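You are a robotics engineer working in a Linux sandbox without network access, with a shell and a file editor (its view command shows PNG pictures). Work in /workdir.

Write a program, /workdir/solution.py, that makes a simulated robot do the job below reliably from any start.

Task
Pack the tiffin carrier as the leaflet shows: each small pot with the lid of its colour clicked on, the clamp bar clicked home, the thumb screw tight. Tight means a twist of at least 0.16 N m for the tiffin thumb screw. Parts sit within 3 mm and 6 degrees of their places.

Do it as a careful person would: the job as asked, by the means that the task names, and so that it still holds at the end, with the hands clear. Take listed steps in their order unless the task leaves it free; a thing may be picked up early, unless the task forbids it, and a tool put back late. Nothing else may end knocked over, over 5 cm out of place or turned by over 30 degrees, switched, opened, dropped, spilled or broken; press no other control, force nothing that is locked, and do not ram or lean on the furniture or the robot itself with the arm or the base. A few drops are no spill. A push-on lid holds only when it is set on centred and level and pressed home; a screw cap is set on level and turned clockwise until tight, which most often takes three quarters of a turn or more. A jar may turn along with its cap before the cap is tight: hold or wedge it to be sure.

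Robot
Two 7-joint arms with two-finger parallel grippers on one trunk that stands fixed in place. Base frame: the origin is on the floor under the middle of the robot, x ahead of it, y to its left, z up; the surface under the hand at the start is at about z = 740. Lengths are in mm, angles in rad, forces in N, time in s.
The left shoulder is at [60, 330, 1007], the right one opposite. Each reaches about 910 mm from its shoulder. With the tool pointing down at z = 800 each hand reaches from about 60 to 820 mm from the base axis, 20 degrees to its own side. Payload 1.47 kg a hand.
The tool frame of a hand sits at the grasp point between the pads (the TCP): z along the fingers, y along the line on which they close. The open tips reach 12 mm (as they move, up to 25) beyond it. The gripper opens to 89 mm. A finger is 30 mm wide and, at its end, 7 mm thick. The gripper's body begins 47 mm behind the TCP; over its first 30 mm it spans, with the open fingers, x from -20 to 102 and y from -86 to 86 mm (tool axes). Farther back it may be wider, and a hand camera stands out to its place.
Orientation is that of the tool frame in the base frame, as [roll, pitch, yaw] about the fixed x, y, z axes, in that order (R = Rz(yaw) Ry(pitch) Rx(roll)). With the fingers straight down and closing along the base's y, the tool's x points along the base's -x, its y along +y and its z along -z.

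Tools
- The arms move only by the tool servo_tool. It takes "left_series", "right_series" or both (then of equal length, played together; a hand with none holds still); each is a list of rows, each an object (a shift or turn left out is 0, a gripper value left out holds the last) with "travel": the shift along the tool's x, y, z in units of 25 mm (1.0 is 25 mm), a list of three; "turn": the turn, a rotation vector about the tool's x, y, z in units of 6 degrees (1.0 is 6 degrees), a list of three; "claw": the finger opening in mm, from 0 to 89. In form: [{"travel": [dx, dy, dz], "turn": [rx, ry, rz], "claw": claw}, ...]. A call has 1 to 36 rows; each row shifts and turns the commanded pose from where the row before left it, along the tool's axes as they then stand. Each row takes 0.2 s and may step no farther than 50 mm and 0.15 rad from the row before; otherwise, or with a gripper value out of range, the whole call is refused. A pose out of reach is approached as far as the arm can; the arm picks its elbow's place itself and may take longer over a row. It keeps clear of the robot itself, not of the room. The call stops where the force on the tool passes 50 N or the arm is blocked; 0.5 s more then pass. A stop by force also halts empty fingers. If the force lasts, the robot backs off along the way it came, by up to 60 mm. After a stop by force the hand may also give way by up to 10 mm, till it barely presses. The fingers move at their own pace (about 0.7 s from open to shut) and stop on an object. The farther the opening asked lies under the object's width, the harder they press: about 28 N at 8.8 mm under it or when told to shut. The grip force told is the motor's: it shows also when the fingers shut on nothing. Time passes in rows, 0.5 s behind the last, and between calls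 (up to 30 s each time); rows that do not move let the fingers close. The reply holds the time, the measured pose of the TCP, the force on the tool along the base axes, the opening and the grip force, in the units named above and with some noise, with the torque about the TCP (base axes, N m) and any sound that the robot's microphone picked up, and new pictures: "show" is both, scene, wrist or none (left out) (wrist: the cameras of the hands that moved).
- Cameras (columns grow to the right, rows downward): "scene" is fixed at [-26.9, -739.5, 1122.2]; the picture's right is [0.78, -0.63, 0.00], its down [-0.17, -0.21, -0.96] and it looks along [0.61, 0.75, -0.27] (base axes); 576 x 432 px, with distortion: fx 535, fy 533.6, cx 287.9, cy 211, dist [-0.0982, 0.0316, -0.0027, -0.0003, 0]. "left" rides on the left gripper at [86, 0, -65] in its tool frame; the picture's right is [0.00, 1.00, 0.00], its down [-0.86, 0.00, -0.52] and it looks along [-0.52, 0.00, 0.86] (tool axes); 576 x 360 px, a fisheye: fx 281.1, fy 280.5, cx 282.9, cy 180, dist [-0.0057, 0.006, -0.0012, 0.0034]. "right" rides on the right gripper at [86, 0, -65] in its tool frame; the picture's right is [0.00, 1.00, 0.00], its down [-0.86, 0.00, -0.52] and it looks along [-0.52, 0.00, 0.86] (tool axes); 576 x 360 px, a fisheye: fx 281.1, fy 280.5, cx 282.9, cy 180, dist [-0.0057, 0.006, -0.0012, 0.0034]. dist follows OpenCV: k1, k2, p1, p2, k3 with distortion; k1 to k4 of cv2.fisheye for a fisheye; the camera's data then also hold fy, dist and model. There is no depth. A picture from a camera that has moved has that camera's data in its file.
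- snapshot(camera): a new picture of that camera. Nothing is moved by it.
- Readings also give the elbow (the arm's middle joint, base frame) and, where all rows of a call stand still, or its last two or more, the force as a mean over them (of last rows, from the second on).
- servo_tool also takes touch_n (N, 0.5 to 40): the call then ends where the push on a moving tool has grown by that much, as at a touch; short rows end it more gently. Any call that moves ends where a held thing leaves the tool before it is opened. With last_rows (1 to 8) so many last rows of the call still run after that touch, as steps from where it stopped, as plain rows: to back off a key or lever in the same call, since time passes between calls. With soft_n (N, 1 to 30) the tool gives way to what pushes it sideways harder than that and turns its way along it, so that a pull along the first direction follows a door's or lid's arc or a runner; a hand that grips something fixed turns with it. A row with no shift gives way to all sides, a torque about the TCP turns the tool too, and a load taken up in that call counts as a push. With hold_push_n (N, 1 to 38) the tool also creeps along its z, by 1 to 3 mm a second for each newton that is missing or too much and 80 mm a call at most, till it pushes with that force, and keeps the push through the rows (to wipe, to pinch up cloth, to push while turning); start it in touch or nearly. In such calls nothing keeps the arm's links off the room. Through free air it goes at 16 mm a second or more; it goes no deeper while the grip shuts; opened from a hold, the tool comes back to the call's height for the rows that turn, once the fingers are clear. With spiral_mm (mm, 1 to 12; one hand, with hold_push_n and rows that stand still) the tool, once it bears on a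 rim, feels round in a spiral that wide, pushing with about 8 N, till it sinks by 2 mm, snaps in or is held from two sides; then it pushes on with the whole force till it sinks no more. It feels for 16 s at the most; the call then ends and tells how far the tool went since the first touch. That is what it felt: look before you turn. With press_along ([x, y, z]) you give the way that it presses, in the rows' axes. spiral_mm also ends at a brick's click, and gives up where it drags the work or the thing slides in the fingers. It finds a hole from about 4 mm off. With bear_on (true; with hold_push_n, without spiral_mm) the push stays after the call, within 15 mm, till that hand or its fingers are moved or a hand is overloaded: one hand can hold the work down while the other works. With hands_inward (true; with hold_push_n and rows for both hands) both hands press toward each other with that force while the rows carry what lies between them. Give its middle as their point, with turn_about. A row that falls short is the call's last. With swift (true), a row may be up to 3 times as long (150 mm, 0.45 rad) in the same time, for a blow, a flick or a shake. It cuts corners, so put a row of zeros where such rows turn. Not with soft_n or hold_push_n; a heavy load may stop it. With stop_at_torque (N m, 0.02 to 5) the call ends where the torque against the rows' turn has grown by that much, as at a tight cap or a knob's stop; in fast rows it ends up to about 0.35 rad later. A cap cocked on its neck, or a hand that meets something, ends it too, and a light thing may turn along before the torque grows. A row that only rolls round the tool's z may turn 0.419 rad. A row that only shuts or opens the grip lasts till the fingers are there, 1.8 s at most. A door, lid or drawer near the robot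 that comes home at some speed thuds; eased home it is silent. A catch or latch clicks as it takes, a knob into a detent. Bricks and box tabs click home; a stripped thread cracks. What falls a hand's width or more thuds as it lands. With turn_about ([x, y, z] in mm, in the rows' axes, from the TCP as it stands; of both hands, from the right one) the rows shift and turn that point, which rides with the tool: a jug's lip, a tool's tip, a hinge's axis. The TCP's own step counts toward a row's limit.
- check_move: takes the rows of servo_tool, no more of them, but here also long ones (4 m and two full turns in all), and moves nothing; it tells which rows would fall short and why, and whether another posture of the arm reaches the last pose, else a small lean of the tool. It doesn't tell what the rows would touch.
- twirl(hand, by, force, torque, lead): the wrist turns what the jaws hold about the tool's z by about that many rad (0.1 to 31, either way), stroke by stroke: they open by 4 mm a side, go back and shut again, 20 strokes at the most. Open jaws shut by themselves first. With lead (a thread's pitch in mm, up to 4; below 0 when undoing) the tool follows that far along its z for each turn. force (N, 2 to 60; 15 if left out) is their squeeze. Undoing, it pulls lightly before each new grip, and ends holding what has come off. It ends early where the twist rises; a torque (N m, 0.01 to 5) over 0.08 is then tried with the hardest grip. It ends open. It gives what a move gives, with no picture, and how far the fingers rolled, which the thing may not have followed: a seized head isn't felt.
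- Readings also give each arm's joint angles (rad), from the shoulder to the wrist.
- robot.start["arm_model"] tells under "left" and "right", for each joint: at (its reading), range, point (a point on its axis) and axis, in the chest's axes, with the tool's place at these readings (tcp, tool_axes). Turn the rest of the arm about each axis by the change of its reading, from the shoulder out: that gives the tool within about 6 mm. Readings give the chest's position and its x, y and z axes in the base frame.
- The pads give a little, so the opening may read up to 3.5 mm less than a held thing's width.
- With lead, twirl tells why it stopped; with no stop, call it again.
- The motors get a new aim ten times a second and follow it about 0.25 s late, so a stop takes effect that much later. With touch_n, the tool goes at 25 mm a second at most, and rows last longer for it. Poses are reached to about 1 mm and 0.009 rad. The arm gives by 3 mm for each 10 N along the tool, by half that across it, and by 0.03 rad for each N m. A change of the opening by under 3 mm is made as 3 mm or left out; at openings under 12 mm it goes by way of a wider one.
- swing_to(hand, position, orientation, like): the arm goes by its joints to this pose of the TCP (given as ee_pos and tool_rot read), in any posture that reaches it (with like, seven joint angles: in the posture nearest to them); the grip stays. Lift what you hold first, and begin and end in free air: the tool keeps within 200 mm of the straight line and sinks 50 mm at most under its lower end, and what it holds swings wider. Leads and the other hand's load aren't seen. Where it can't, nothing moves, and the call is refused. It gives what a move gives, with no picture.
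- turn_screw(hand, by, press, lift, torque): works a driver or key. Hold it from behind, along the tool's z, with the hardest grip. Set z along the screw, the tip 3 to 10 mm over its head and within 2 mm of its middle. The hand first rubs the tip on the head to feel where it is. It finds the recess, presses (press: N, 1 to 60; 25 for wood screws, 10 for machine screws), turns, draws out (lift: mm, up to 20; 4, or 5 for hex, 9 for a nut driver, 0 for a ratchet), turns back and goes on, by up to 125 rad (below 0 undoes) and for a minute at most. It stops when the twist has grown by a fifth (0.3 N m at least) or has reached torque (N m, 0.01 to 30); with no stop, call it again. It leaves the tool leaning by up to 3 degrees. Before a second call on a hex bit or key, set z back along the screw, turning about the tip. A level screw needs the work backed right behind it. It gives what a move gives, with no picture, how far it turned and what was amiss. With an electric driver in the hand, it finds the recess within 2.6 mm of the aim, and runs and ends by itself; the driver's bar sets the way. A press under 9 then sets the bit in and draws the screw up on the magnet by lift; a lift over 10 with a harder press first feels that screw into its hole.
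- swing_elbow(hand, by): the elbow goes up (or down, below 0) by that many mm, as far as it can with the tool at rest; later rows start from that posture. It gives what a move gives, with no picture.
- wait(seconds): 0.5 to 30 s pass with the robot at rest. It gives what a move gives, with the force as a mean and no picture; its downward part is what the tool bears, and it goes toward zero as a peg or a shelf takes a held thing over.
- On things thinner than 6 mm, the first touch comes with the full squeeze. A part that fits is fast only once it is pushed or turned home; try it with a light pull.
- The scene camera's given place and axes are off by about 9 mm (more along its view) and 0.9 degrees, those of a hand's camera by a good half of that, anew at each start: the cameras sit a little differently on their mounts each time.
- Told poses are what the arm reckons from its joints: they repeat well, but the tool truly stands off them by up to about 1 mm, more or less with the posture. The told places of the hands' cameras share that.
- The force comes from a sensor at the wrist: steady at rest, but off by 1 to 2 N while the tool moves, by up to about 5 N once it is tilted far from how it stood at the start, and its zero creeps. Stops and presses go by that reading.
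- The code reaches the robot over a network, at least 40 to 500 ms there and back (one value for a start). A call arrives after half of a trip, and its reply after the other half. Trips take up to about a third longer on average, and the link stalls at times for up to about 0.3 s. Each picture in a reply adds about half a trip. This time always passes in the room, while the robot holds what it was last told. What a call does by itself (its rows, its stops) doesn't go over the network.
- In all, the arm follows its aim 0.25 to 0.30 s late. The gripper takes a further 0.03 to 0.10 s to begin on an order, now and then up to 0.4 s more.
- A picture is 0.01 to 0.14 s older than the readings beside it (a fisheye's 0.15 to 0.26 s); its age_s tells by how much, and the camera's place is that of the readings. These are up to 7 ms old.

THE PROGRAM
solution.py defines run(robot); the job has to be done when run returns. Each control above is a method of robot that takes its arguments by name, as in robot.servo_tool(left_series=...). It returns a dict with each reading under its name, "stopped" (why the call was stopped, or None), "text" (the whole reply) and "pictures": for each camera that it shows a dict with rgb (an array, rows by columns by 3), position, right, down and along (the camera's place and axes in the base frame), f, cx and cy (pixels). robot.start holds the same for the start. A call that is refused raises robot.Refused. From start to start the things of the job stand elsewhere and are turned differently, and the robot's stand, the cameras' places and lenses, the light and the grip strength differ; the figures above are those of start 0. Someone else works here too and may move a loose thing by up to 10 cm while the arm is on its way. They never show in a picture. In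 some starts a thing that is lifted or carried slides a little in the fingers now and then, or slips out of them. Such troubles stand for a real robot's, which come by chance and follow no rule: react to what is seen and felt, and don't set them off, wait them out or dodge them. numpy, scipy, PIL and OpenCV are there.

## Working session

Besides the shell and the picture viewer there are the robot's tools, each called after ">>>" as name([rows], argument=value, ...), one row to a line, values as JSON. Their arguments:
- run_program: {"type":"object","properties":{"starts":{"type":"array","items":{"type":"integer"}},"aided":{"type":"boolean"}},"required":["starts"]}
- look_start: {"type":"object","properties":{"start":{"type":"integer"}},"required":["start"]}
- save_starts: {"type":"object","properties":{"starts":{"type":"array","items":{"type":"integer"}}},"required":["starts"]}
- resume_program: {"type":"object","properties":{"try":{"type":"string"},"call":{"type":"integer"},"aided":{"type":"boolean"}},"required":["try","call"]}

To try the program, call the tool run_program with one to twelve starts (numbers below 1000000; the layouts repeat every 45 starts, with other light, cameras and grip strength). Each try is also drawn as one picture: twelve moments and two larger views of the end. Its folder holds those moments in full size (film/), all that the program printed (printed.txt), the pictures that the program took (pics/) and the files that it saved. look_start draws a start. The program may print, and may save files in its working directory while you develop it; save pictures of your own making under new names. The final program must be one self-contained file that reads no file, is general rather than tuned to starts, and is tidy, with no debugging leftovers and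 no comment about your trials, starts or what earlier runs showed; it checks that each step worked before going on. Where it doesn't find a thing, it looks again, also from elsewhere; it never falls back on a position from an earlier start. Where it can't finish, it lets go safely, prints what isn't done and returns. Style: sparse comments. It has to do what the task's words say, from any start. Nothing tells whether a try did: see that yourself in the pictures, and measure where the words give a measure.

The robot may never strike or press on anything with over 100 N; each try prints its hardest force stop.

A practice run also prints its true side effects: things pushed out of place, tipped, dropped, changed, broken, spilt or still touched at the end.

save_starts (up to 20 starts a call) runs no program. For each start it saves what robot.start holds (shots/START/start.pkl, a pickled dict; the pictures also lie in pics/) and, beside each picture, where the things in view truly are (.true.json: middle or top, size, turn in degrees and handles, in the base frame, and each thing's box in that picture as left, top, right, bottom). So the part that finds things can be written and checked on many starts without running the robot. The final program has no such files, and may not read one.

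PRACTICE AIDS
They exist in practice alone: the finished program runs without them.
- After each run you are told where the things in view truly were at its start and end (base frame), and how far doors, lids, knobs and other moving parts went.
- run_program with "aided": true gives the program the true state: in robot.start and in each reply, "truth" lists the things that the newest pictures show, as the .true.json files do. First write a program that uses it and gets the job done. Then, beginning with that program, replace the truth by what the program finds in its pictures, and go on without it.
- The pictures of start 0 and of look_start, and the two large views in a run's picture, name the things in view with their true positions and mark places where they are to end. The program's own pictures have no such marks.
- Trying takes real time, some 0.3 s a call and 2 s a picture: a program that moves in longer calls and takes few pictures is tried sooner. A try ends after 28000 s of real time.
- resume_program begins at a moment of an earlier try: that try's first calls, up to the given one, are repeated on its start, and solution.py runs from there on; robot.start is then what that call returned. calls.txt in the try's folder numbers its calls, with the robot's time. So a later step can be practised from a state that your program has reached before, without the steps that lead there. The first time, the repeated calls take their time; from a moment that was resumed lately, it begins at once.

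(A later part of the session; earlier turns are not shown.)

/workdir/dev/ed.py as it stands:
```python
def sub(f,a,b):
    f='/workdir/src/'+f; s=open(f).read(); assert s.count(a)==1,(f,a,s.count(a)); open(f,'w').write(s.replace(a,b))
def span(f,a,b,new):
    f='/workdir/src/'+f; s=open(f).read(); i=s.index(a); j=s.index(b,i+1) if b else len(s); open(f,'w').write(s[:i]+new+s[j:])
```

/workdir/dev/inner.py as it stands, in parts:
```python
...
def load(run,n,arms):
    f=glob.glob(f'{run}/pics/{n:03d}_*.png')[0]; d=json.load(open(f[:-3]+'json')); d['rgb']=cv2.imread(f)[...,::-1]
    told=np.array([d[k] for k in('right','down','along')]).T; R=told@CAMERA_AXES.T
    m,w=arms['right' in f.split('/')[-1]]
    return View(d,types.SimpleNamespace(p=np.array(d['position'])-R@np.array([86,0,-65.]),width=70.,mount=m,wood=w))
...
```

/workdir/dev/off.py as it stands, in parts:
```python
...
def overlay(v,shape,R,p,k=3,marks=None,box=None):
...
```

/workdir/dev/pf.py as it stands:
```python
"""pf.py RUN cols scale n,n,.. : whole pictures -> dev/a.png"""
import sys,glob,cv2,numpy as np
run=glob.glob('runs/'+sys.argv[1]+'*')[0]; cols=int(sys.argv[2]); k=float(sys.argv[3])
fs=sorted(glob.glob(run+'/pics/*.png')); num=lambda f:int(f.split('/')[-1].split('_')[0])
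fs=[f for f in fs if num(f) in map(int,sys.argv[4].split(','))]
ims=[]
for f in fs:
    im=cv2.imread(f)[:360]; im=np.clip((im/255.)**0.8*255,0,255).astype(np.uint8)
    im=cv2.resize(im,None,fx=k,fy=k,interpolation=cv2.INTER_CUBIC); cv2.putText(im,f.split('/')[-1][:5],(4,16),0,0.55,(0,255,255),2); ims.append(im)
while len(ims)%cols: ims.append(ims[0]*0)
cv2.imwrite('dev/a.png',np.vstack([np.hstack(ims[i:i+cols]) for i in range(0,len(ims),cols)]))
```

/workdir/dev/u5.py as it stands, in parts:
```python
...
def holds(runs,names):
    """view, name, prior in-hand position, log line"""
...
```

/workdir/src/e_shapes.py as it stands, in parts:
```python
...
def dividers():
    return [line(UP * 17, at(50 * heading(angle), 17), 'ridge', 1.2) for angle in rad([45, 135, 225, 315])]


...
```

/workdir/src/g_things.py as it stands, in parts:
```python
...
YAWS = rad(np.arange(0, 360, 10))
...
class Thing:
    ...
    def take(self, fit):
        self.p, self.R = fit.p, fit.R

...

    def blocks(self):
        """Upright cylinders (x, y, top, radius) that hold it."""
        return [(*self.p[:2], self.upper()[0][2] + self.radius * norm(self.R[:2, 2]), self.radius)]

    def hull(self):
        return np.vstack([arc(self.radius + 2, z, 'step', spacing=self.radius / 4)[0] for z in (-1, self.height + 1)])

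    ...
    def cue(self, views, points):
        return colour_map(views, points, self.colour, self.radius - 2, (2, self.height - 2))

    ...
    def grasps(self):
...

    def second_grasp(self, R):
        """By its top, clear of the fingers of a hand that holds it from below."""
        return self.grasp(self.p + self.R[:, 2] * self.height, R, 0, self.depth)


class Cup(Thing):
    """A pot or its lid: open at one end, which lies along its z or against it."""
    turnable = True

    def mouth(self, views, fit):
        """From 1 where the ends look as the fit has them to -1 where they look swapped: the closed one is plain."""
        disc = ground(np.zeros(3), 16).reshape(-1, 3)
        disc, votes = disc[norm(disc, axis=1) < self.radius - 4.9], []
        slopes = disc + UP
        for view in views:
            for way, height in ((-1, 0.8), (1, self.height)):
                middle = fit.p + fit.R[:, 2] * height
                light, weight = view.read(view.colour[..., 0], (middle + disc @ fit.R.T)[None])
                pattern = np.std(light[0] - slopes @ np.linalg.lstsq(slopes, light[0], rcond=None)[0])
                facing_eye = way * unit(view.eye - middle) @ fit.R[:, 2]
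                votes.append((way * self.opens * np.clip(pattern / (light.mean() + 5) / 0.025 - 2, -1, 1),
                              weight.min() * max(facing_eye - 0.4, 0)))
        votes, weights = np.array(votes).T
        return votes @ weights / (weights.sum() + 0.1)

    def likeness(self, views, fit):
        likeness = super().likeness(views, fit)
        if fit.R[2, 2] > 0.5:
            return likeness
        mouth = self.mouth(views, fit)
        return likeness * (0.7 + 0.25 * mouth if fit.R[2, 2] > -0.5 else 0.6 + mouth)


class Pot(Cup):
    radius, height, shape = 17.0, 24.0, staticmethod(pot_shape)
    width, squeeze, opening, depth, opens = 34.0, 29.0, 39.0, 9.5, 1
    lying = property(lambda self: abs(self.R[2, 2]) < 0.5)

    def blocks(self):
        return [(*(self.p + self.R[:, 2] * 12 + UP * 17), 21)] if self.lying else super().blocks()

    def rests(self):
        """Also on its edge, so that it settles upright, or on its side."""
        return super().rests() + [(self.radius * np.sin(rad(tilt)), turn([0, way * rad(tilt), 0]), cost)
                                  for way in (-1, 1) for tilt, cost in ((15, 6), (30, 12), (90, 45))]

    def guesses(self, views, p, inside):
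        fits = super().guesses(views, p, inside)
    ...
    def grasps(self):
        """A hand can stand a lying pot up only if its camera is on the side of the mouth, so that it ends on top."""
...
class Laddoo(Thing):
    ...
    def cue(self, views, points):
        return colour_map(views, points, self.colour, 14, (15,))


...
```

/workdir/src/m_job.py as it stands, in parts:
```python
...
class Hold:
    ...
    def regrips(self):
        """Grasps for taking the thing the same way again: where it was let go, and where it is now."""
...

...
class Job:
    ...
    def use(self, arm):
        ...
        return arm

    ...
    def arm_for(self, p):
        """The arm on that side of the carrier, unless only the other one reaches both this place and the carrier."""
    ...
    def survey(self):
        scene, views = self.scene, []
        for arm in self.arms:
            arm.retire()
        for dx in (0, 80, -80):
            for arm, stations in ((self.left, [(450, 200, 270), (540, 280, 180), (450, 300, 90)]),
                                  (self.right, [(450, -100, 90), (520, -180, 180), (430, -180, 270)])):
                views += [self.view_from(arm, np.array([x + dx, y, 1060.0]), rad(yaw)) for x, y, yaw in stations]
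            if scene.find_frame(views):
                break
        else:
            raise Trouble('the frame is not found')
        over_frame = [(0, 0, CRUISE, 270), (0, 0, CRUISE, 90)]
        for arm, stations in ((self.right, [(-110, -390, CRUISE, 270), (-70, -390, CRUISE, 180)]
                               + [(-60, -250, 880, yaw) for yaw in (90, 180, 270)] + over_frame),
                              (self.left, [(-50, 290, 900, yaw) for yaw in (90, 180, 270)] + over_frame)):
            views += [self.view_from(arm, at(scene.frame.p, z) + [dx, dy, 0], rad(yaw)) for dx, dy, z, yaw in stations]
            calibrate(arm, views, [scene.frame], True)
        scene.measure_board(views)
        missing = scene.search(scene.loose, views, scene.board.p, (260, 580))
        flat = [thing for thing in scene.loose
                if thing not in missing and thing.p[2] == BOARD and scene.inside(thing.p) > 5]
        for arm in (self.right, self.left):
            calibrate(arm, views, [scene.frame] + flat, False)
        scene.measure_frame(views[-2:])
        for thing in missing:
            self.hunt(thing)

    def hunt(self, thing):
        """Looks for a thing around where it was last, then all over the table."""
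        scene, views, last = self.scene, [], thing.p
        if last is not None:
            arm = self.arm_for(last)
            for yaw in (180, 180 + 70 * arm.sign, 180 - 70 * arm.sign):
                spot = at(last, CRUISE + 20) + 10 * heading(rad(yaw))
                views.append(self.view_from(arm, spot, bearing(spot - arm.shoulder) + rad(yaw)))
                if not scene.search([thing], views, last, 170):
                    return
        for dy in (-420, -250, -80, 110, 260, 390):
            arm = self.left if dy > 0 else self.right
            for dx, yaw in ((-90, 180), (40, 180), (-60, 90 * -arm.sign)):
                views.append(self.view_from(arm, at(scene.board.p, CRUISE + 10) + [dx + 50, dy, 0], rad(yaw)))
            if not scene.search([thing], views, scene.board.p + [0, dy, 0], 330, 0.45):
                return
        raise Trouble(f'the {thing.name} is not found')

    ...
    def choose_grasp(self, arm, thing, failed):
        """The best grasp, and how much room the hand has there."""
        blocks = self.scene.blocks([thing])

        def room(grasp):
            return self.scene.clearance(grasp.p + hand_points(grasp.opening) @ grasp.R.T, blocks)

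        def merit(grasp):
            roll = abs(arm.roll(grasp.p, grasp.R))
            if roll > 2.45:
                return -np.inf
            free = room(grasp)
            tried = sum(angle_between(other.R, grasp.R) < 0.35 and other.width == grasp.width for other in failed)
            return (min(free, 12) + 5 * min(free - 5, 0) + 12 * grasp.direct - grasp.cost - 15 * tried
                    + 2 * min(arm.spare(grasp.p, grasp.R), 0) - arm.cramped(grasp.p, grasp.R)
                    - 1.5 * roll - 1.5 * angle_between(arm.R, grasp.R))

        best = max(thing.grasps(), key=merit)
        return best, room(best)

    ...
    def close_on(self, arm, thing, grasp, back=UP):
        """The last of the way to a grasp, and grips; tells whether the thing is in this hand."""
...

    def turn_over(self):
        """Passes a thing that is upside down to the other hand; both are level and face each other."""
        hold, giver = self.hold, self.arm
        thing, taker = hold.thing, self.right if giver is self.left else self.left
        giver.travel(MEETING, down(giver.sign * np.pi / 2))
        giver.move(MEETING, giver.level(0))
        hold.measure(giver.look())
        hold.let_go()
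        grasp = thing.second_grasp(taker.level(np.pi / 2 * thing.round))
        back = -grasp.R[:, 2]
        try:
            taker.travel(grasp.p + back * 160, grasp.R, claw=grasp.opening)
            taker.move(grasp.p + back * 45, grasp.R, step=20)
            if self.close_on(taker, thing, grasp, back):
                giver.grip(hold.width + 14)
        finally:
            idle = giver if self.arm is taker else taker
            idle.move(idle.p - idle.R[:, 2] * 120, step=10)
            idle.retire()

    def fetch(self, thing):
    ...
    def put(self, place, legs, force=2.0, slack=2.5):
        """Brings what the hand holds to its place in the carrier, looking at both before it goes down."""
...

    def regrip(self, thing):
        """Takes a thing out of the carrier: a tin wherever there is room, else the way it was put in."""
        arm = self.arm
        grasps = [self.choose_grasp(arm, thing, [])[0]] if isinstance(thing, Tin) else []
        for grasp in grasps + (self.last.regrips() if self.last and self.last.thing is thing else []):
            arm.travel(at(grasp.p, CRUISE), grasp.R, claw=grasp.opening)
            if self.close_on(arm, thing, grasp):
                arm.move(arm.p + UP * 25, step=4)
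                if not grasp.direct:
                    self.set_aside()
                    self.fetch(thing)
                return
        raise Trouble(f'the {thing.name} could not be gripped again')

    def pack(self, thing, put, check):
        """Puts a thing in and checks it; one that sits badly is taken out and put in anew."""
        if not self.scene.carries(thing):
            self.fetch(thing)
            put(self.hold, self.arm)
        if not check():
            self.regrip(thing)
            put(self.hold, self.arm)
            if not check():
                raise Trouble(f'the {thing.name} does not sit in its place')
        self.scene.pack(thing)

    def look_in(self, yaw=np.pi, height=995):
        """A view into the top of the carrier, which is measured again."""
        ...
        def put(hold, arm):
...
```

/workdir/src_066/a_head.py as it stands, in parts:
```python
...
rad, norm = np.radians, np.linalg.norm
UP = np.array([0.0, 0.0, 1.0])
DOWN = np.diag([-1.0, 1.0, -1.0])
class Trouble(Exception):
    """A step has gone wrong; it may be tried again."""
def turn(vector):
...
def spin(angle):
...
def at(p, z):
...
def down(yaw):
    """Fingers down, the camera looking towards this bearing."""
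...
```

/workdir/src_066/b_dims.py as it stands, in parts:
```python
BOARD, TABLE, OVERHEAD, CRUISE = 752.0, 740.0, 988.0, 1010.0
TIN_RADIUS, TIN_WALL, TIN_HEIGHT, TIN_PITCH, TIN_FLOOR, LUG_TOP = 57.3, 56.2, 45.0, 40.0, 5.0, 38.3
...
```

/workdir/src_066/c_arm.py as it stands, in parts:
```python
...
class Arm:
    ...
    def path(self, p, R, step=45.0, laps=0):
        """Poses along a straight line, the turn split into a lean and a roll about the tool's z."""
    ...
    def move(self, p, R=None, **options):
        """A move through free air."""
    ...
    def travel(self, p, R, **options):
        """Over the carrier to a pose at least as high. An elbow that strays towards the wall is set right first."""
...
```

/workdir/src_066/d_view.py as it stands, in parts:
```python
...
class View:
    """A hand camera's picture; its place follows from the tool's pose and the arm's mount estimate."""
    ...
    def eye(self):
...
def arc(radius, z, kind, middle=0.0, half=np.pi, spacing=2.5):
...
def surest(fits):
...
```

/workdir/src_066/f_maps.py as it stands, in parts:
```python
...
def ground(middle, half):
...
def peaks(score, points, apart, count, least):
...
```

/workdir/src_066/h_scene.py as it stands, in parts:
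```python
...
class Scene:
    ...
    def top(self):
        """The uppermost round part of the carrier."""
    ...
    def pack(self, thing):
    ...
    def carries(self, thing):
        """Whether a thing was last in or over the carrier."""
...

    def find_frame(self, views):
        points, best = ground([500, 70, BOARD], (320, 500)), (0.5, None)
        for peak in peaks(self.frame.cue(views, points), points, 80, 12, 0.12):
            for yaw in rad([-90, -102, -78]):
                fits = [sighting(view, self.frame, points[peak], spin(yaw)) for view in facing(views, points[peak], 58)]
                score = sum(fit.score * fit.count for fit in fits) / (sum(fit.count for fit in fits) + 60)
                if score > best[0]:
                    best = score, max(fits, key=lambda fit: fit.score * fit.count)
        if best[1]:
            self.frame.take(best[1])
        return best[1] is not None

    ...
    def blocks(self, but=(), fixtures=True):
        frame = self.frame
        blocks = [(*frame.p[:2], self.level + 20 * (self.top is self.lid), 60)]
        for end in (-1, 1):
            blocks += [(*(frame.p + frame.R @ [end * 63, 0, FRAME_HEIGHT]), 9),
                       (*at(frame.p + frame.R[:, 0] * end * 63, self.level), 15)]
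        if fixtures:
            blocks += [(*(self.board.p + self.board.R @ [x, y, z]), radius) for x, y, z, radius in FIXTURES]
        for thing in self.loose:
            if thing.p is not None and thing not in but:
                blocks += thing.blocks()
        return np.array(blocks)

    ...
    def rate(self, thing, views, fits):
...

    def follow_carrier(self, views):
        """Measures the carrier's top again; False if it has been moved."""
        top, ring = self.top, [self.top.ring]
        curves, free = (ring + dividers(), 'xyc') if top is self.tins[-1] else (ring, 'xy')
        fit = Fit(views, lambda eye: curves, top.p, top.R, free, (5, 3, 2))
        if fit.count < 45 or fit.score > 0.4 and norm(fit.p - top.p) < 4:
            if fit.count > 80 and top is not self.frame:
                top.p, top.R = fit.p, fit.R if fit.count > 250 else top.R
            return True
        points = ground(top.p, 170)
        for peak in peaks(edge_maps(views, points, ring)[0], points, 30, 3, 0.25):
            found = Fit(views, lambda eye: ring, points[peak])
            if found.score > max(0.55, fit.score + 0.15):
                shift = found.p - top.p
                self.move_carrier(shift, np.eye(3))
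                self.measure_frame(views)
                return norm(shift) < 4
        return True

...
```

```bash
cd /workdir && sed -n 1,60p runs/067_start41/log.txt | cut -c1-190; python3 dev/pf.py 067_start41 2 1.6 4,5,6,7
```

```text
STEP 8 the pickle pot in its compartment
  c311 l servo n3  p [ 409.2   -9.5 1074.7] yaw 180 lean 1 F [ 0.1 -0.1 -0.5] T0.00 w 70.3 0.1 q7 0.8 E105,288,1298  
  c312 l swing n0 {'position': [310, 390, 1090], 'orientation': [3.141592653589793, 0, 0], 'like': [-0.2, -0.5, 0.0, 2.15, 0.0, 1.5, 0.0]} p [ 310.8  389.7 1090.1] yaw 180 lean 0 F [-0.2  0.
     grasp pickle pot [ 331.1 -212.9  791.1] yaw -170 lean 0 True 34.0 room 22.9
  c313 r servo n5  p [ 330.7 -212.2 1010.2] yaw -170 lean 0 F [ 0.   0.  -0.1] T0.01 w 46.5 0.2 q7 0.0 E-83,-311,1267  
  c314 r servo n1 {'show': 'wrist'} p [ 331.5 -212.7 1010.2] yaw -170 lean 0 F [-0.3  0.1 -0.2] T0.02 w 46.5 0.1 q7 0.0 E-83,-311,1267  
  shot 0
    take pickle pot [ 325.  -214.3  752. ] err [ 0.  -0.3  0. ] dyaw 0.0 tilt 0/0 sc 0.58 n 122
     grasp pickle pot [ 330.9 -213.2  791.1] yaw -170 lean 0 True 34.0 room 22.9
  c315 r servo n3  p [ 330.9 -213.7  886.2] yaw -170 lean 0 F [-0.4  0.  -0.6] T0.00 w 46.5 0.0 q7 0.0 E-49,-310,1283  
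  c316 r servo n1 {'show': 'wrist'} p [ 331.1 -213.6  886.4] yaw -170 lean 0 F [-0.2  0.3 -0.2] T0.00 w 46.5 0.2 q7 0.0 E-50,-310,1283  
  shot 1
    take pickle pot [ 324.7 -214.2  752. ] err [-0.3 -0.2  0. ] dyaw 0.0 tilt 0/0 sc 0.70 n 245
     grasp pickle pot [ 330.6 -213.1  791.1] yaw -170 lean 0 True 34.0 room 22.9
  c317 r servo n2  p [ 331.5 -212.2  829.9] yaw -170 lean 0 F [-0.1  0.3 -0.4] T0.01 w 46.5 0.0 q7 0.0 E-5,-308,1297  
  c318 r servo n1 {'show': 'wrist'} p [ 331.4 -212.7  830. ] yaw -170 lean 0 F [-0.2  0.  -0.5] T0.01 w 46.5 0.1 q7 0.0 E-5,-308,1297  
  shot 2
    take pickle pot [ 324.7 -214.2  752. ] err [-0.3 -0.2  0. ] dyaw 0.0 tilt 0/0 sc 0.82 n 245
     grasp pickle pot [ 330.6 -213.1  791.1] yaw -170 lean 0 True 34.0 room 22.9
  c319 r servo n3 {'touch_n': 8} p [ 331.  -213.2  815. ] yaw -170 lean 0 F [-0.2  0.2 -0.3] T0.02 w 46.5 0.0 q7 0.1 E9,-307,1300  
  c320 r servo n8 {'touch_n': 5} p [ 331.5 -213.2  791.2] yaw -170 lean 0 F [-0.3  0.2 -0.3] T0.01 w 46.5 0.0 q7 0.1 E38,-305,1302  
  c321 r servo n1  p [ 331.4 -213.2  791.4] yaw -170 lean 0 F [-0.3  0.2 -0.1] T0.02 w 46.5 0.1 q7 0.1 E38,-305,1302  
  c322 r servo n1  p [ 331.4 -213.2  791.4] yaw -170 lean 0 F [-0.3  0.1 -0.2] T0.01 w 46.5 0.1 q7 0.1 E38,-305,1302  
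  c323 r servo n1  p [ 330.7 -212.5  791.5] yaw -170 lean 0 F [-0.2  0.2 -0.3] T0.01 w 46.5 0.0 q7 0.1 E38,-305,1303  
  c324 r servo n1  p [ 330.7 -212.5  791.5] yaw -170 lean 0 F [-0.3  0.3 -0.1] T0.01 w 33.6 18.3 q7 0.1 E38,-305,1303  
  c325 r servo n5  p [ 330.4 -212.9  847. ] yaw -170 lean 0 F [-0.2  0.2 -0.6] T0.00 w 33.6 18.4 q7 0.0 E-24,-306,1292  
    lifted pickle pot by [-0.4  0.2 55.5] inward [0. 0.]
  c326 r servo n7  p [ 329.8 -213.5 1029.1] yaw -170 lean 0 F [-0.4  0.1 -0.7] T0.01 w 33.6 18.1 q7 0.0 E-86,-313,1266  
  c327 r servo n8  p [ 422.1  -10.3 1029.5] yaw -179 lean 0 F [-0.4  0.2 -0.6] T0.02 w 33.2 18.9 q7 0.7 E103,-295,1300  
  c328 r servo n1 {'show': 'wrist'} p [ 422.1  -11.2 1029.2] yaw -179 lean 0 F [-0.2 -0.1 -0.6] T0.00 w 33.2 18.8 q7 0.7 E101,-294,1300  
  shot 3
      fit xyzb 8 sc 0.85 n 80 dp [-0.3  0.3  4. ] dr [-0.  -0.7 -0. ]
      fit xyzb 22 sc 0.85 n 80 dp [-0.3  0.3  4. ] dr [ 0.  -0.7 -0. ]
      fit xy 5 sc 0.35 n 75 dp [ 2.6  0.3 -0. ] dr [0. 0. 0.]
    hold pickle pot [-6.5  0.3 43.5] ax [0.9 0. ] [415.7 -11.3 985.7] err [-0.1 -0.4 -0.3] dyaw 0.0 tilt 1/0
    carrier True divided tin [448.3 -11.1 878.3] err [-0.7 -0.1  0.8] dyaw -0.1 tilt 0/0
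  c329 r servo n19 {'touch_n': 3.5} p [ 421.2  -11.5 1006.9] yaw -180 lean 1 F [-0.4 -0.1 -0.1] T0.01 w 28.3 0.0 q7 0.7 E103,-294,1299 stopped in row 8 (right hand): the held thing left the 
  !! TROUBLE 329 stopped in row 8 (right hand): the held thing left the tool; the commanded pose is now the measured 
  c330 r servo n1  p [ 421.2  -11.1 1010.1] yaw -180 lean 1 F [-0.3  0.2 -0.4] T0.00 w 28.3 0.2 q7 0.7 E103,-294,1299  
STEP 8 the pickle pot in its compartment
  c331 r servo n1  p [409.1  -9.9 995.4] yaw 180 lean 0 F [-0.3 -0.1 -0.4] T0.00 w 69.3 0.0 q7 0.7 E98,-294,1300  
  c332 r servo n1 {'show': 'wrist'} p [409.2  -9.8 995.5] yaw 180 lean 0 F [-0.2  0.  -0.4] T0.00 w 69.3 0.0 q7 0.7 E98,-294,1300  
  shot 4
    carrier True divided tin [448.5 -11.2 878.3] err [-0.5 -0.2  0.8] dyaw 0.2 tilt 0/0
  c333 r servo n7  p [423.4  21.1 995.3] yaw 130 lean 0 F [-0.2 -0.2 -0.5] T0.00 w 69.3 0.0 q7 1.7 E134,-288,1291  
  c334 r servo n1 {'show': 'wrist'} p [423.3  21.  995.2] yaw 130 lean 0 F [-0.2 -0.1 -0.5] T0.01 w 69.3 0.0 q7 1.7 E134,-288,1291  
  shot 5
    carrier True divided tin [448.2 -11.  878.3] err [-0.8  0.   0.8] dyaw 0.2 tilt 0/0
  c335 r servo n13  p [423.1 -40.7 995.2] yaw -130 lean 0 F [-0.2  0.1 -0.2] T0.00 w 69.3 0.1 q7 -0.2 E88,-298,1302  
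  c336 r servo n1 {'show': 'wrist'} p [423.2 -40.8 995.2] yaw -130 lean 0 F [-0.2  0.2 -0.2] T0.00 w 69.3 0.1 q7 -0.2 E88,-298,1302  
  shot 6
    carrier True divided tin [448.3 -11.6 878.3] err [-0.7 -0.6  0.8] dyaw 0.5 tilt 0/0
  !! TROUBLE 336 the pickle pot is not seen in the carrier
  c337 r servo n2  p [ 423.1  -40.9 1010.3] yaw -130 lean 0 F [-0.2 -0.2 -0.6] T0.01 w 69.3 0.0 q7 -0.2 E85,-297,1301  
STEP 8 the pickle pot in its compartment
  !! hunt pickle pot
  c338 r servo n9  p [ 360.  -429.9 1020.7] yaw 180 lean 0 F [-0.3  0.  -0.5] T0.00 w 88.9 0.1 q7 -0.4 E-38,-275,1283  
  c339 r servo n1 {'show': 'wrist'} p [ 360.1 -429.6 1020.6] yaw 180 lean 0 F [-0.4 -0.1 -0.4] T0.00 w 88.9 0.0 q7 -0.4 E-38,-275,1283  
  shot 7
  c340 r servo n3  p [ 489.  -430.5 1020.8] yaw 180 lean 0 F [-0.2  0.4 -0.4] T-0.01 w 88.9 0.0 q7 -0.2 E77,-327,1303  Traceback (most recent call last):
  File "/workdir/dev/pf.py", line 11, in <module>
    cv2.imwrite('dev/a.png',np.vstack([np.hstack(ims[i:i+cols]) for i in range(0,len(ims),cols)]))
                            ~~~~~~~~~^^^^^^^^^^^^^^^^^^^^^^^^^^^^^^^^^^^^^^^^^^^^^^^^^^^^^^^^^^^^
    return _nx.concatenate(arrs, 0, dtype=dtype, casting=casting)
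           ~~~~~~~~~~~~~~~^^^^^^^^^^^^^^^^^^^^^^^^^^^^^^^^^^^^^^^
ValueError: need at least one array to concatenate
```

View /workdir/dev/a.png

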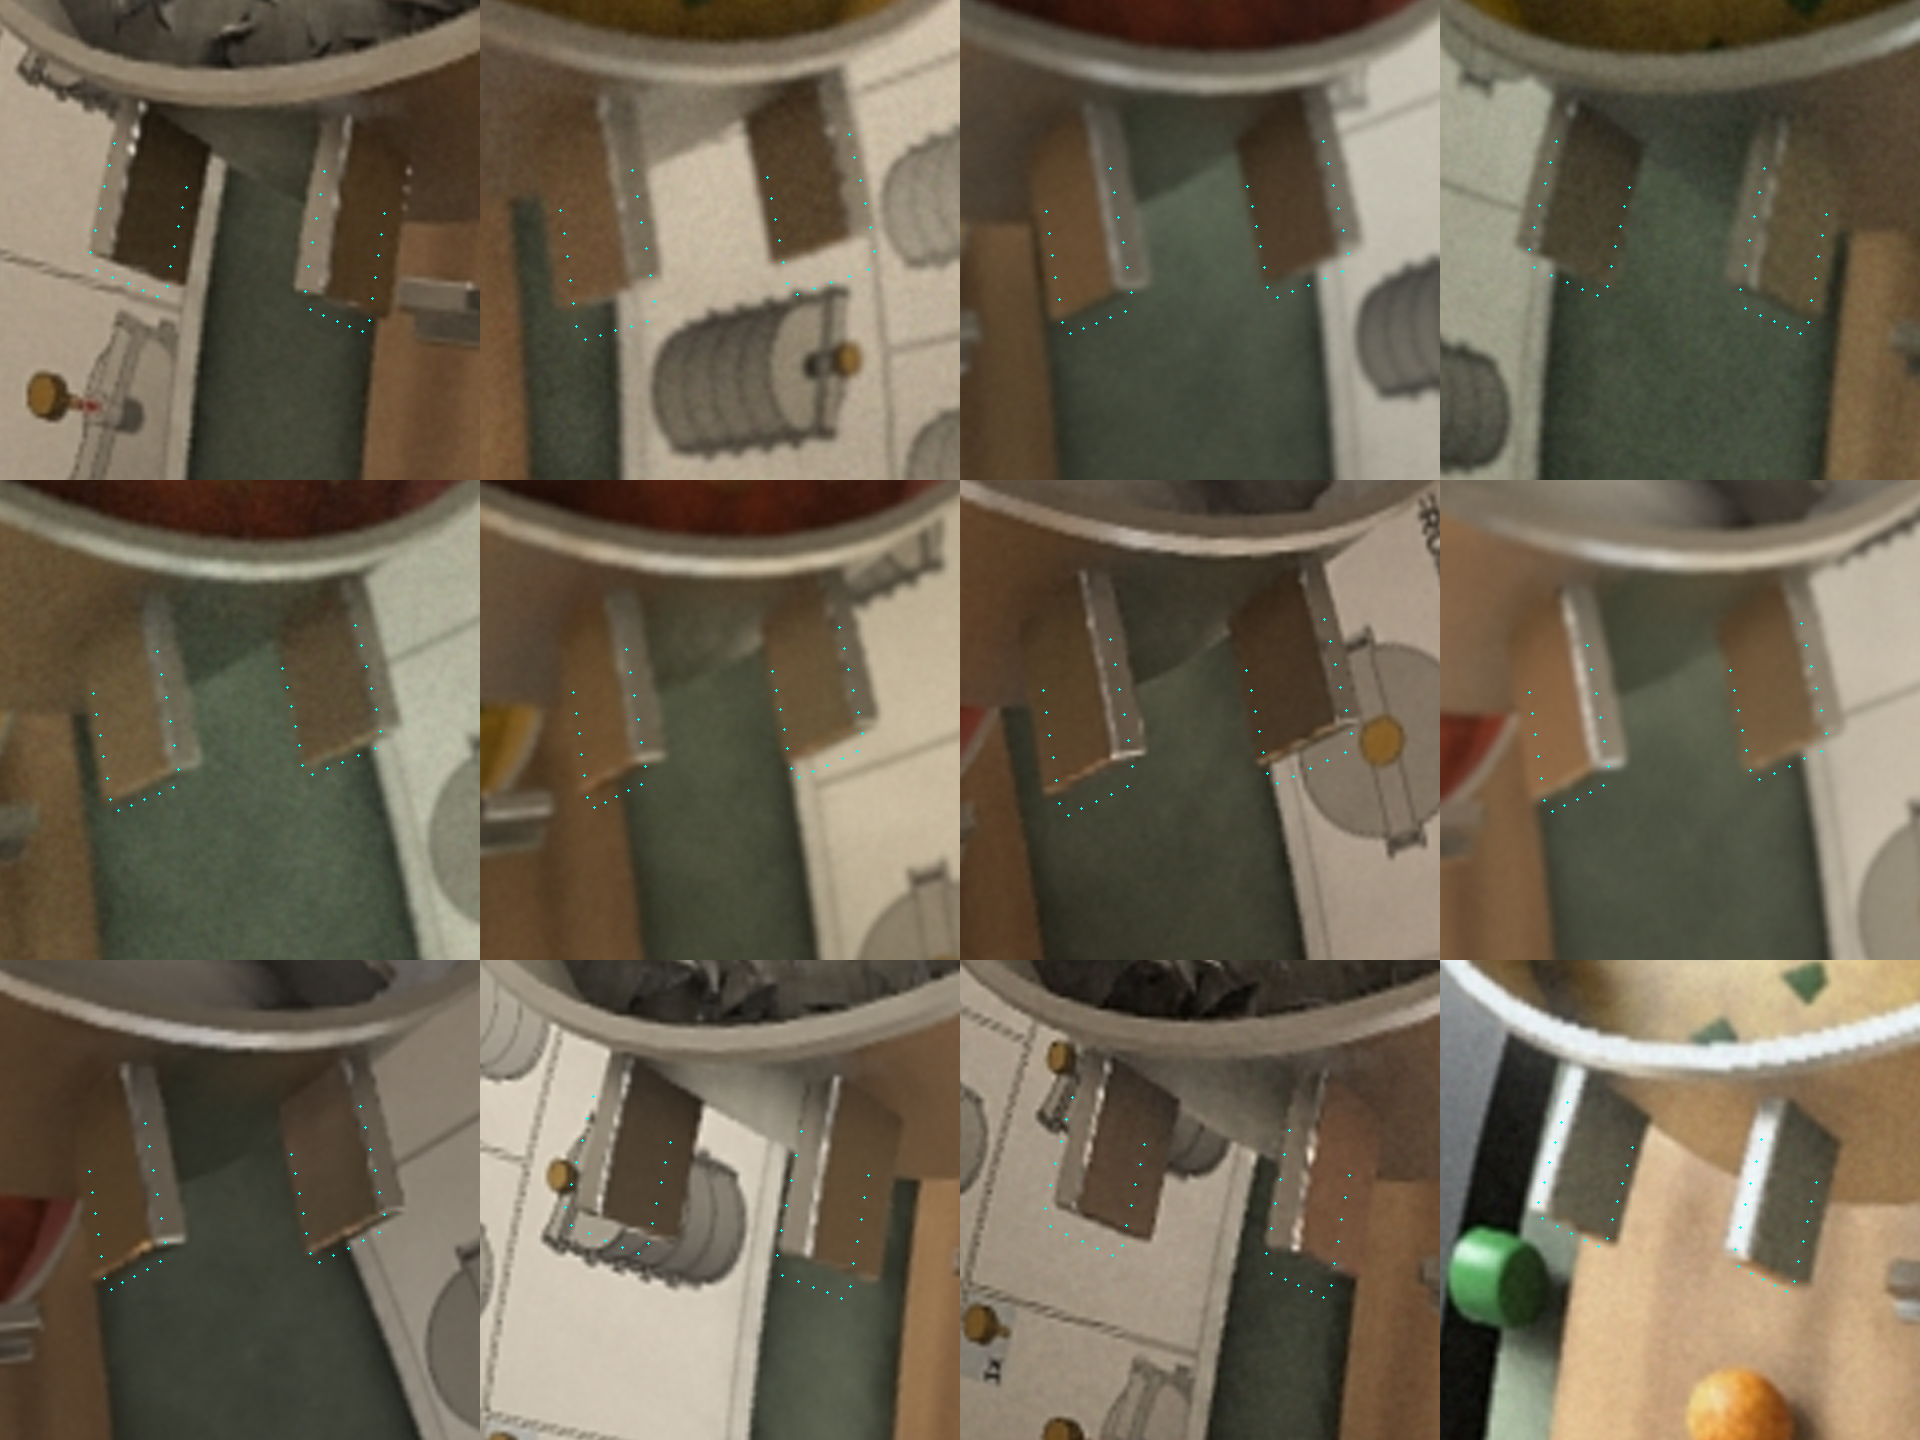

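```bash
cd /workdir && cat dev/pf.py; cat > dev/ps.py <<'E'
from t1 import *
run,cols,k=sys.argv[1],int(sys.argv[2]),float(sys.argv[3])
S=pickle.load(open(glob.glob(f'runs/{run}*')[0]+'/shots.pkl','rb'))
ims=[cv2.resize(S[int(n)]['pic']['rgb'],None,fx=k,fy=k,interpolation=cv2.INTER_CUBIC)[::-1,::-1,::-1] for n in sys.argv[4].split(',')]
ims+=[0*ims[0]]*(-len(ims)%cols)
cv2.imwrite('dev/a.png',np.vstack([np.hstack(ims[i:i+cols]) for i in range(0,len(ims),cols)]))
E
python3 dev/ps.py 067_start41 2 1.5 3,4,5,6; cat src/f_maps.py src/a_head.py
```

```text
"""pf.py RUN cols scale n,n,.. : whole pictures -> dev/a.png"""
import sys,glob,cv2,numpy as np
run=glob.glob('runs/'+sys.argv[1]+'*')[0]; cols=int(sys.argv[2]); k=float(sys.argv[3])
fs=sorted(glob.glob(run+'/pics/*.png')); num=lambda f:int(f.split('/')[-1].split('_')[0])
fs=[f for f in fs if num(f) in map(int,sys.argv[4].split(','))]
ims=[]
for f in fs:
    im=cv2.imread(f)[:360]; im=np.clip((im/255.)**0.8*255,0,255).astype(np.uint8)
    im=cv2.resize(im,None,fx=k,fy=k,interpolation=cv2.INTER_CUBIC); cv2.putText(im,f.split('/')[-1][:5],(4,16),0,0.55,(0,255,255),2); ims.append(im)
while len(ims)%cols: ims.append(ims[0]*0)
cv2.imwrite('dev/a.png',np.vstack([np.hstack(ims[i:i+cols]) for i in range(0,len(ims),cols)]))


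# ---------------------------------------------------------------- maps of where a thing may lie

CELL = 2.0


def ground(middle, half):
    x, y = (m + np.arange(-h, h + 1, CELL) for m, h in zip(middle[:2], np.broadcast_to(half, 2)))
    return np.stack(np.broadcast_arrays(x[:, None], y[None], middle[2]), -1)


def correlate(image, kernel):
    return cv2.filter2D(image.astype(np.float32), -1, kernel.astype(np.float32), borderType=cv2.BORDER_CONSTANT)


def edge_maps(views, points, curves, yaws=(0.0,)):
    """How well the edges, seen from above, follow a flat outline laid at each point, for each yaw."""
    outline, tangents = (np.vstack([curve[k] for curve in curves]) for k in (0, 1))
    layers = 0
    for view in views:
        image, weight = view.read(view.colour, points + UP * outline[:, 2].mean())
        weight = cv2.erode(weight, np.ones((3, 3)))
        along_x, along_y = np.gradient(image, axis=(0, 1))
        edge = ((along_x + 1j * along_y) ** 2).sum(-1)
        edge *= weight / (np.abs(edge) + 60)
        layers = layers + np.dstack([edge.real, edge.imag, weight])
    layers = cv2.GaussianBlur(layers, (0, 0), 1.0)
    size, maps = int(norm(outline[:, :2], axis=1).max() / CELL) + 1, []
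    for yaw in yaws:
        cells = np.round((outline @ spin(yaw).T)[:, :2] / CELL).astype(int) + size
        angle = 2 * (bearing(tangents.T) + yaw)
        kernel = np.zeros((2 * size + 1, 2 * size + 1, 3))
        np.add.at(kernel, tuple(cells.T), np.c_[-np.cos(angle), -np.sin(angle), np.ones(len(angle))] / len(angle))
        real, imaginary, weight = (correlate(layers[..., k], kernel[..., k]) for k in range(3))
        maps.append((real + imaginary) / (weight + 0.3))
    return np.array(maps)


def colour_map(views, points, colour, radius, levels):
    """How much of a stack of discs at each point has this colour."""
    disc = norm(ground(np.zeros(3), 20), axis=-1) <= radius
    votes = weights = 0
    for view in views:
        layer = view.painted(colour)
        for level in levels:
            image, weight = view.read(layer, points + UP * level)
            votes, weights = votes + image * weight, weights + weight
    return correlate(votes, disc) / (correlate(weights, disc) + 0.2 * disc.sum() * len(levels))


def peaks(score, points, apart, count, least):
    score = score.copy()
    for _ in range(count):
        best = np.unravel_index(score.argmax(), score.shape)
        if score[best] < least:
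            return
        yield best
        score[norm(points - points[best], axis=-1) < apart] = 0


def average(views, layers, points):
    """The weighted mean over the views of a layer along the last axis but one of the points."""
    values, weights = zip(*(view.read(layer, points) for view, layer in zip(views, layers)))
    return (np.array(values) * weights).sum((0, -1)) / (np.sum(weights, (0, -1)) + 1e-3)


def ridges(views, points, across):
    """How much brighter each row of points is than what lies beside it."""
    light = [view.colour[..., 0] for view in views]
    on, left, right = (average(views, light, points + k * across) for k in (0, -1, 1))
    return (on - (left + right) / 2) / (np.median(on) + 10)
"""Packs the tiffin carrier in the order of its leaflet. Lengths in mm, angles in rad, base frame."""
import copy
from collections import namedtuple
from functools import lru_cache
from itertools import product

import cv2
import numpy as np
from scipy.spatial.transform import Rotation

rad, norm = np.radians, np.linalg.norm
UP = np.array([0.0, 0.0, 1.0])
DOWN = np.diag([-1.0, 1.0, -1.0])


class Trouble(Exception):
    """A step has gone wrong; it may be tried again."""


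def turn(vector):
    return cv2.Rodrigues(np.asarray(vector, float))[0]


def rotvec(R):
    return Rotation.from_matrix(R).as_rotvec()


def spin(angle):
    return turn(UP * angle)


def heading(angle):
    return np.array([np.cos(angle), np.sin(angle), 0.0])


def bearing(v):
    return np.arctan2(v[1], v[0])


def wrap(angle, period=2 * np.pi):
    return (angle + period / 2) % period - period / 2


def unit(v):
    return v / norm(v)


def at(p, z):
    return np.array([p[0], p[1], z], float)


def down(yaw):
    """Fingers down, the camera looking towards this bearing."""
    return spin(yaw) @ DOWN


def yaw_of(R):
    return bearing(R[:, 1]) - np.pi / 2


def align(a, b):
    """The smallest turn that takes direction a to direction b."""
    axis = np.cross(a, b)
    return turn(axis / max(norm(axis), 1e-9) * np.arctan2(norm(axis), a @ b))


def angle_between(R, other):
    return norm(rotvec(R.T @ other))


def tip_depth(opening):
    """How far the finger tips reach beyond the TCP."""
    return float(np.interp(opening, [0, 20, 34, 42, 60, 75, 89], [24.4, 25.1, 24.6, 23.8, 21.0, 17.3, 12.2]))
```

View /workdir/dev/a.png

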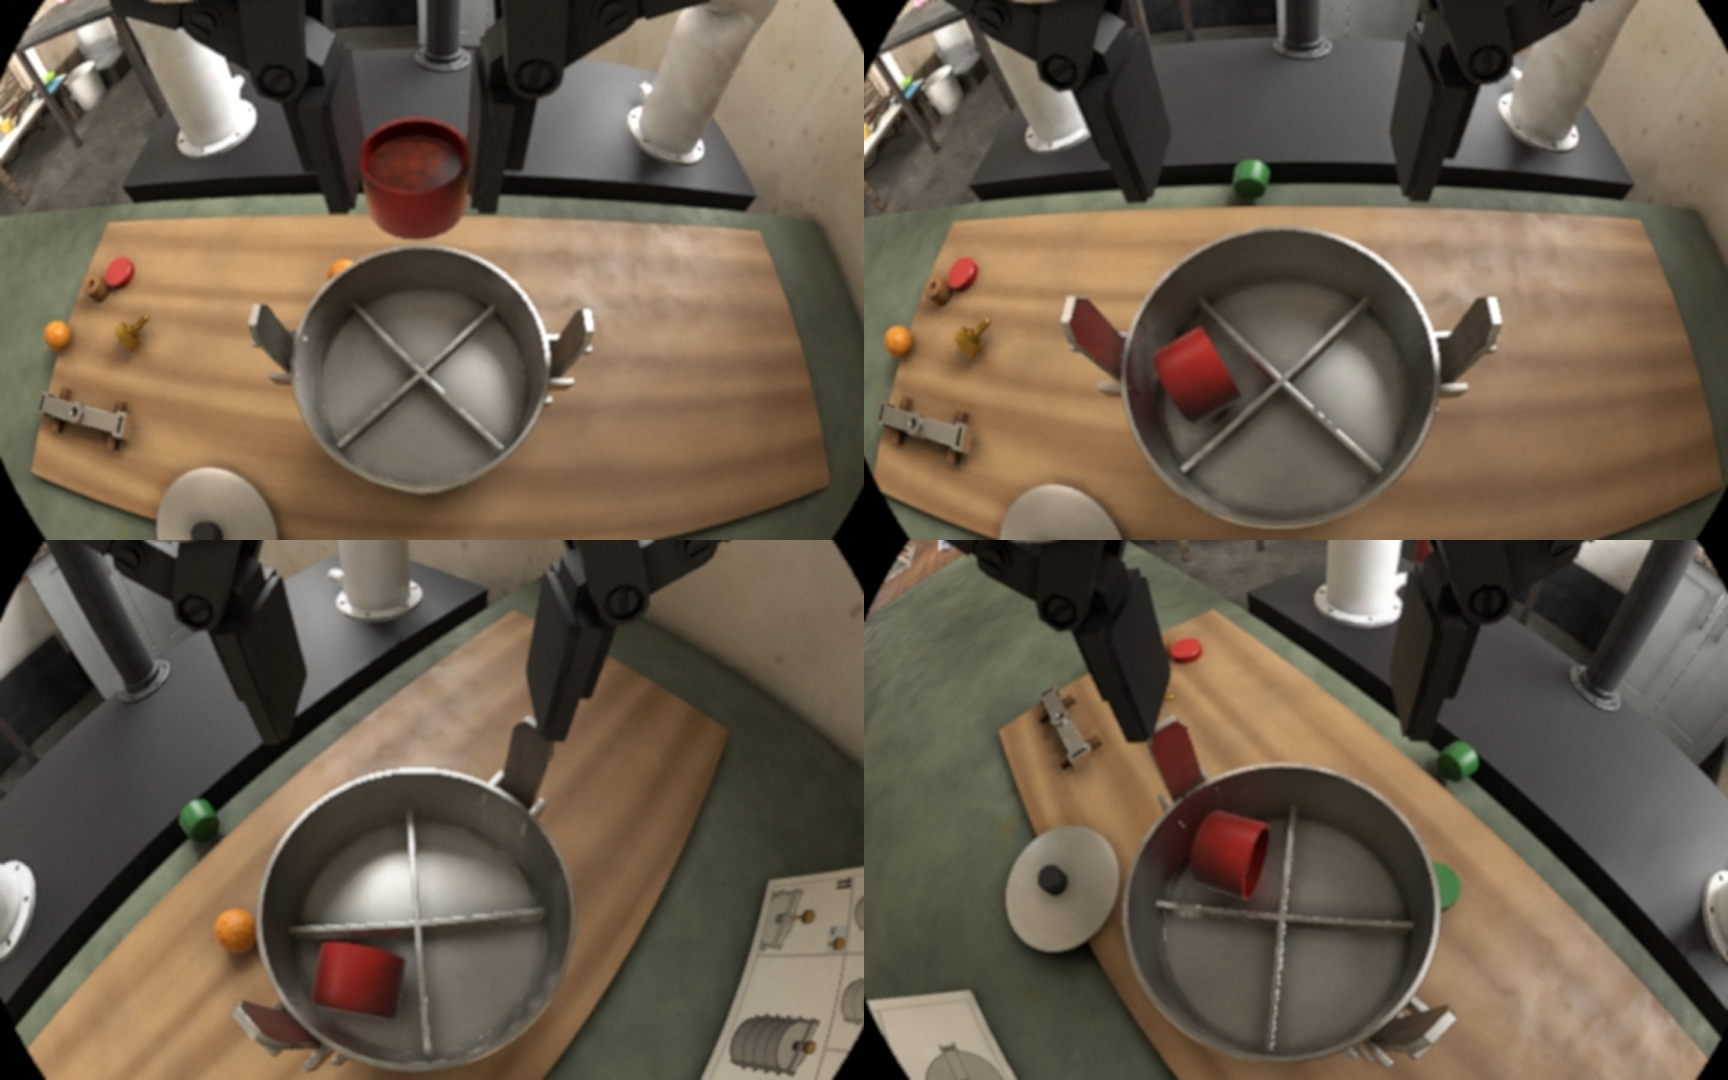

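```bash
cd /workdir && python3 - <<'E'
import sys; sys.path.insert(0,'dev')
from ed import *
# things
sub('g_things.py','''    def second_grasp(self, R):
        """By its top''','''    def picks(self):
        """Narrow grasps across its round side, however it lies, for taking it out of the divided tin."""
        axis = self.R[:, 2]
        depth = np.interp(abs(axis[2]), [0, 1], [4.5, self.depth - self.height / 2])
        for yaw, lean, offset in product(YAWS, rad([-15, 0, 15]), range(-9, 10, 3)):
            R = down(yaw) @ turn([0, lean, 0])
            if abs(R[:, 1] @ axis) < 0.1:
                grasp = self.grasp(self.p + axis * self.height / 2, R, offset, depth, False, abs(offset) / 2)
                yield grasp._replace(opening=self.opening)

    def second_grasp(self, R):
        """By its top''')
sub('g_things.py','''    turnable = True

    def mouth''','''    turnable, lying = True, property(lambda self: abs(self.R[2, 2]) < 0.5)

    def mouth''')
sub('g_things.py','''    lying = property(lambda self: abs(self.R[2, 2]) < 0.5)

    def blocks(self):
        return [(*(self.p + self.R[:, 2] * 12''','''
    def blocks(self):
        return [(*(self.p + self.R[:, 2] * 12''')
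sub('g_things.py','''    def hull(self):
        return np.vstack([super().hull(),''','''    def hollow(self):
        """Blocks for its floor, wall and dividers."""
        walls = [(arc(58.5, TIN_HEIGHT, 'step')[0], 3)] + [(curve[0], 1.5) for curve in dividers()]
        return [(*(self.p + UP * (TIN_FLOOR + 3)), 60)] + [
            (*(self.p + self.R @ point + UP * 3), radius) for points, radius in walls for point in points[::2]]

    def hull(self):
        return np.vstack([super().hull(),''')
# scene
sub('h_scene.py','''        blocks = [(*frame.p[:2], self.level + 20 * (self.top is self.lid), 60)]
''','''        blocks = [(*frame.p[:2], self.level + 20 * (self.top is self.lid), 60)]
        if any(thing.colour and self.holds(thing) for thing in but):
            blocks = self.top.blocks() if self.top is self.lid else self.top.hollow()
            blocks += [block for thing in self.packed[self.packed.index(self.top) + 1:] for block in thing.blocks()]
''')
sub('h_scene.py','''    def find_frame(self''','''    def holds(self, thing):
        """Whether a thing was last in or over the divided tin or the lid."""
        return self.carries(thing) and self.top in (self.tins[-1], self.lid)

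    def find_frame(self''')
sub('h_scene.py','''    def follow_carrier(self''','''    def find_on_top(self, thing, views):
        """Looks for a small part that lies anyhow in the divided tin or on the lid."""
        points, fits = ground(self.top.p + UP * 8, 44), []
        tilts = product(YAWS[::4], rad([30, 65, 100, 140])) if 'a' in thing.loose else []
        poses = [np.eye(3), DOWN][:1 + bool(tilts)] + [spin(yaw) @ turn([0, tilt, 0]) for yaw, tilt in tilts]
        for peak, R, z in product(peaks(thing.cue(views, points), points, 20, 3, 0.15), poses, (12, 26)):
            p = points[peak] + UP * z - R[:, 2] * thing.height / 2
            fit = thing.fit(views, p, R, thing.loose, (14, 7, 3, 2))
            if all(norm(fit.p - other.p) > 6 and norm(fit.p - fit.R[:, 2] * -thing.height - other.p) > 6 for other in self.packed):
                fits.append(fit)
        if fits and surest(self.rate(thing, views, fits)).score > 0.35:
            thing.take(surest(fits))
            return True
        return False

    def follow_carrier(self''')
E
cat > dev/top1.py <<'E'
from t1 import *
run=sys.argv[1]; ks=list(map(int,sys.argv[2].split(','))); name=sys.argv[3]
S=pickle.load(open(glob.glob(f'runs/{run}*')[0]+'/shots.pkl','rb'))
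V=[]
for k in ks:
    s=S[k]; v=View(s['pic'],types.SimpleNamespace(p=s['p'],width=s['w'],mount=s['mount'],wood=s['wood'],side=s['side'])); v.raw=s['pic']['rgb']; V.append(v)
T={t['name']:t for t in S[ks[0]]['truth']}
sc=Scene(); t=T['divided tin']
for tin in sc.tins: tin.p=np.array(t['centre'])-UP*21.7; tin.R=spin(rad(t['yaw'])); sc.pack(tin)
sc.frame.p=at(t['centre'],BOARD)
th={x.name:x for x in sc.loose}[name]
t0=time.time(); print(sc.find_on_top(th,V),time.time()-t0)
print(th.p+th.R[:,2]*th.height/2,th.R[:,2],T[name])
cv2.imwrite('dev/a.png',np.hstack([overlay(v,th.shape,th.R,th.p,k=4,box=500) for v in V])[...,::-1])
E
python3 dev/top1.py 067_start41 4,5,6 'pickle pot'; python3 dev/top1.py 066_start41 82,83 'pickle pot'
```

```text
True 4.616797685623169
[449.47 -46.17 900.75] [-0.56  0.83  0.03] {'name': 'pickle pot', 'centre': [449.0, -46.0, 900.0], 'size': [34.0, 34.0, 24.0], 'yaw': 33.0, 'tilt': 90, 'foot_top_z': [880.0, 920.0]}
True 3.2202560901641846
[401.85  -2.8  885.18] [0.45 0.11 0.89] {'name': 'pickle pot', 'centre': [413.0, 0.0, 895.0], 'size': [34.0, 34.0, 24.0], 'yaw': 26.0, 'tilt': 0, 'foot_top_z': [883.0, 907.0]}
```

```bash
cd /workdir && python3 - <<'E'
import sys; sys.path.insert(0,'dev')
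from ed import *
span('h_scene.py','''    def find_on_top(self''','''    def follow_carrier(self''','''    def find_on_top(self, thing, views):
        """Looks for a small part that lies anyhow in the divided tin or on the lid."""
        points, poses = ground(self.top.p + UP * TIN_FLOOR, 44), [np.eye(3)]
        if 'a' in thing.loose:
            poses += [DOWN] + [spin(yaw) @ turn([0, tilt, 0]) for yaw in YAWS[::4] for tilt in rad([30, 65, 100, 140])]
        fits = [thing.fit(views, points[peak] + UP * z - R[:, 2] * thing.height / 2, R, thing.loose, (14, 7, 3, 2))
                for peak in peaks(thing.cue(views, points), points, 20, 3, 0.15) for R in poses for z in (12, 26)]
        fits = [fit for fit in self.rate(thing, views, fits)
                if fit.score > 0.3 and all(norm(fit.p - other.p) > 6 for other in self.packed[4:])]
        if fits:
            thing.take(surest(fits))
        return bool(fits)

''')
sub('m_job.py','''        """Looks for a thing around where it was last, then all over the table."""''','''        """Looks for a thing around where it was last, then all over the table, then on top of the carrier."""''')
sub('m_job.py','''        raise Trouble(f'the {thing.name} is not found')''','''        if thing.colour and scene.tins[-1] in scene.packed:
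            self.use(self.arm_for(scene.frame.p)).travel(at(scene.frame.p, CRUISE), down(np.pi))
            if scene.find_on_top(thing, [self.look_in(yaw) for yaw in rad([120, 180, 240])]):
                return
        raise Trouble(f'the {thing.name} is not found')''')
sub('m_job.py','''        best = max(thing.grasps(), key=merit)''','''        cramped = self.scene.holds(thing) and isinstance(thing, (Cup, Laddoo))
        best = max(thing.picks() if cramped else thing.grasps(), key=merit)''')
sub('m_job.py','''                self.hunt(thing)
            arm, before''','''                self.hunt(thing)
            if self.scene.carries(thing):
                return self.take_out(thing)
            arm, before''')
span('m_job.py','''    def regrip(self, thing):''','''    def pack(self''','')
sub('m_job.py','''    def turn_over(self):''','''    def take_out(self, thing):
        """The same from the carrier: the way it was put in, or else wherever there is room."""
        arm, failed = self.arm, []
        known = self.last.regrips() if self.last and self.last.thing is thing and not isinstance(thing, Tin) else []
        for _ in range(len(known) + 2):
            grasp = known.pop(0) if known else self.choose_grasp(arm, thing, failed)[0]
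            arm.travel(at(grasp.p, CRUISE), grasp.R, claw=grasp.opening)
            if self.close_on(arm, thing, grasp):
                arm.move(arm.p + UP * 25, step=4)
                return grasp.direct
            failed.append(grasp)
        raise Trouble(f'the {thing.name} could not be taken out again')

    def turn_over(self):''')
sub('m_job.py','''            self.regrip(thing)
            put(self.hold, self.arm)''','''            self.fetch(thing)
            put(self.hold, self.arm)''')
E
grep -n "self.last\b\|last_pose\|let_go" src/m_job.py
```

```text
47:    def let_go(self):
48:        self.thing.p, self.thing.R = self.last_pose = self.pose
52:        thing, (p, R) = self.thing, self.last_pose
96:        self.arm = self.hold = self.last = None
274:        known = self.last.regrips() if self.last and self.last.thing is thing and not isinstance(thing, Tin) else []
291:        hold.let_go()
339:        self.last, self.hold = self.hold, None
340:        self.last.let_go()
674:            self.last, self.hold = hold, None
675:            hold.let_go()
```

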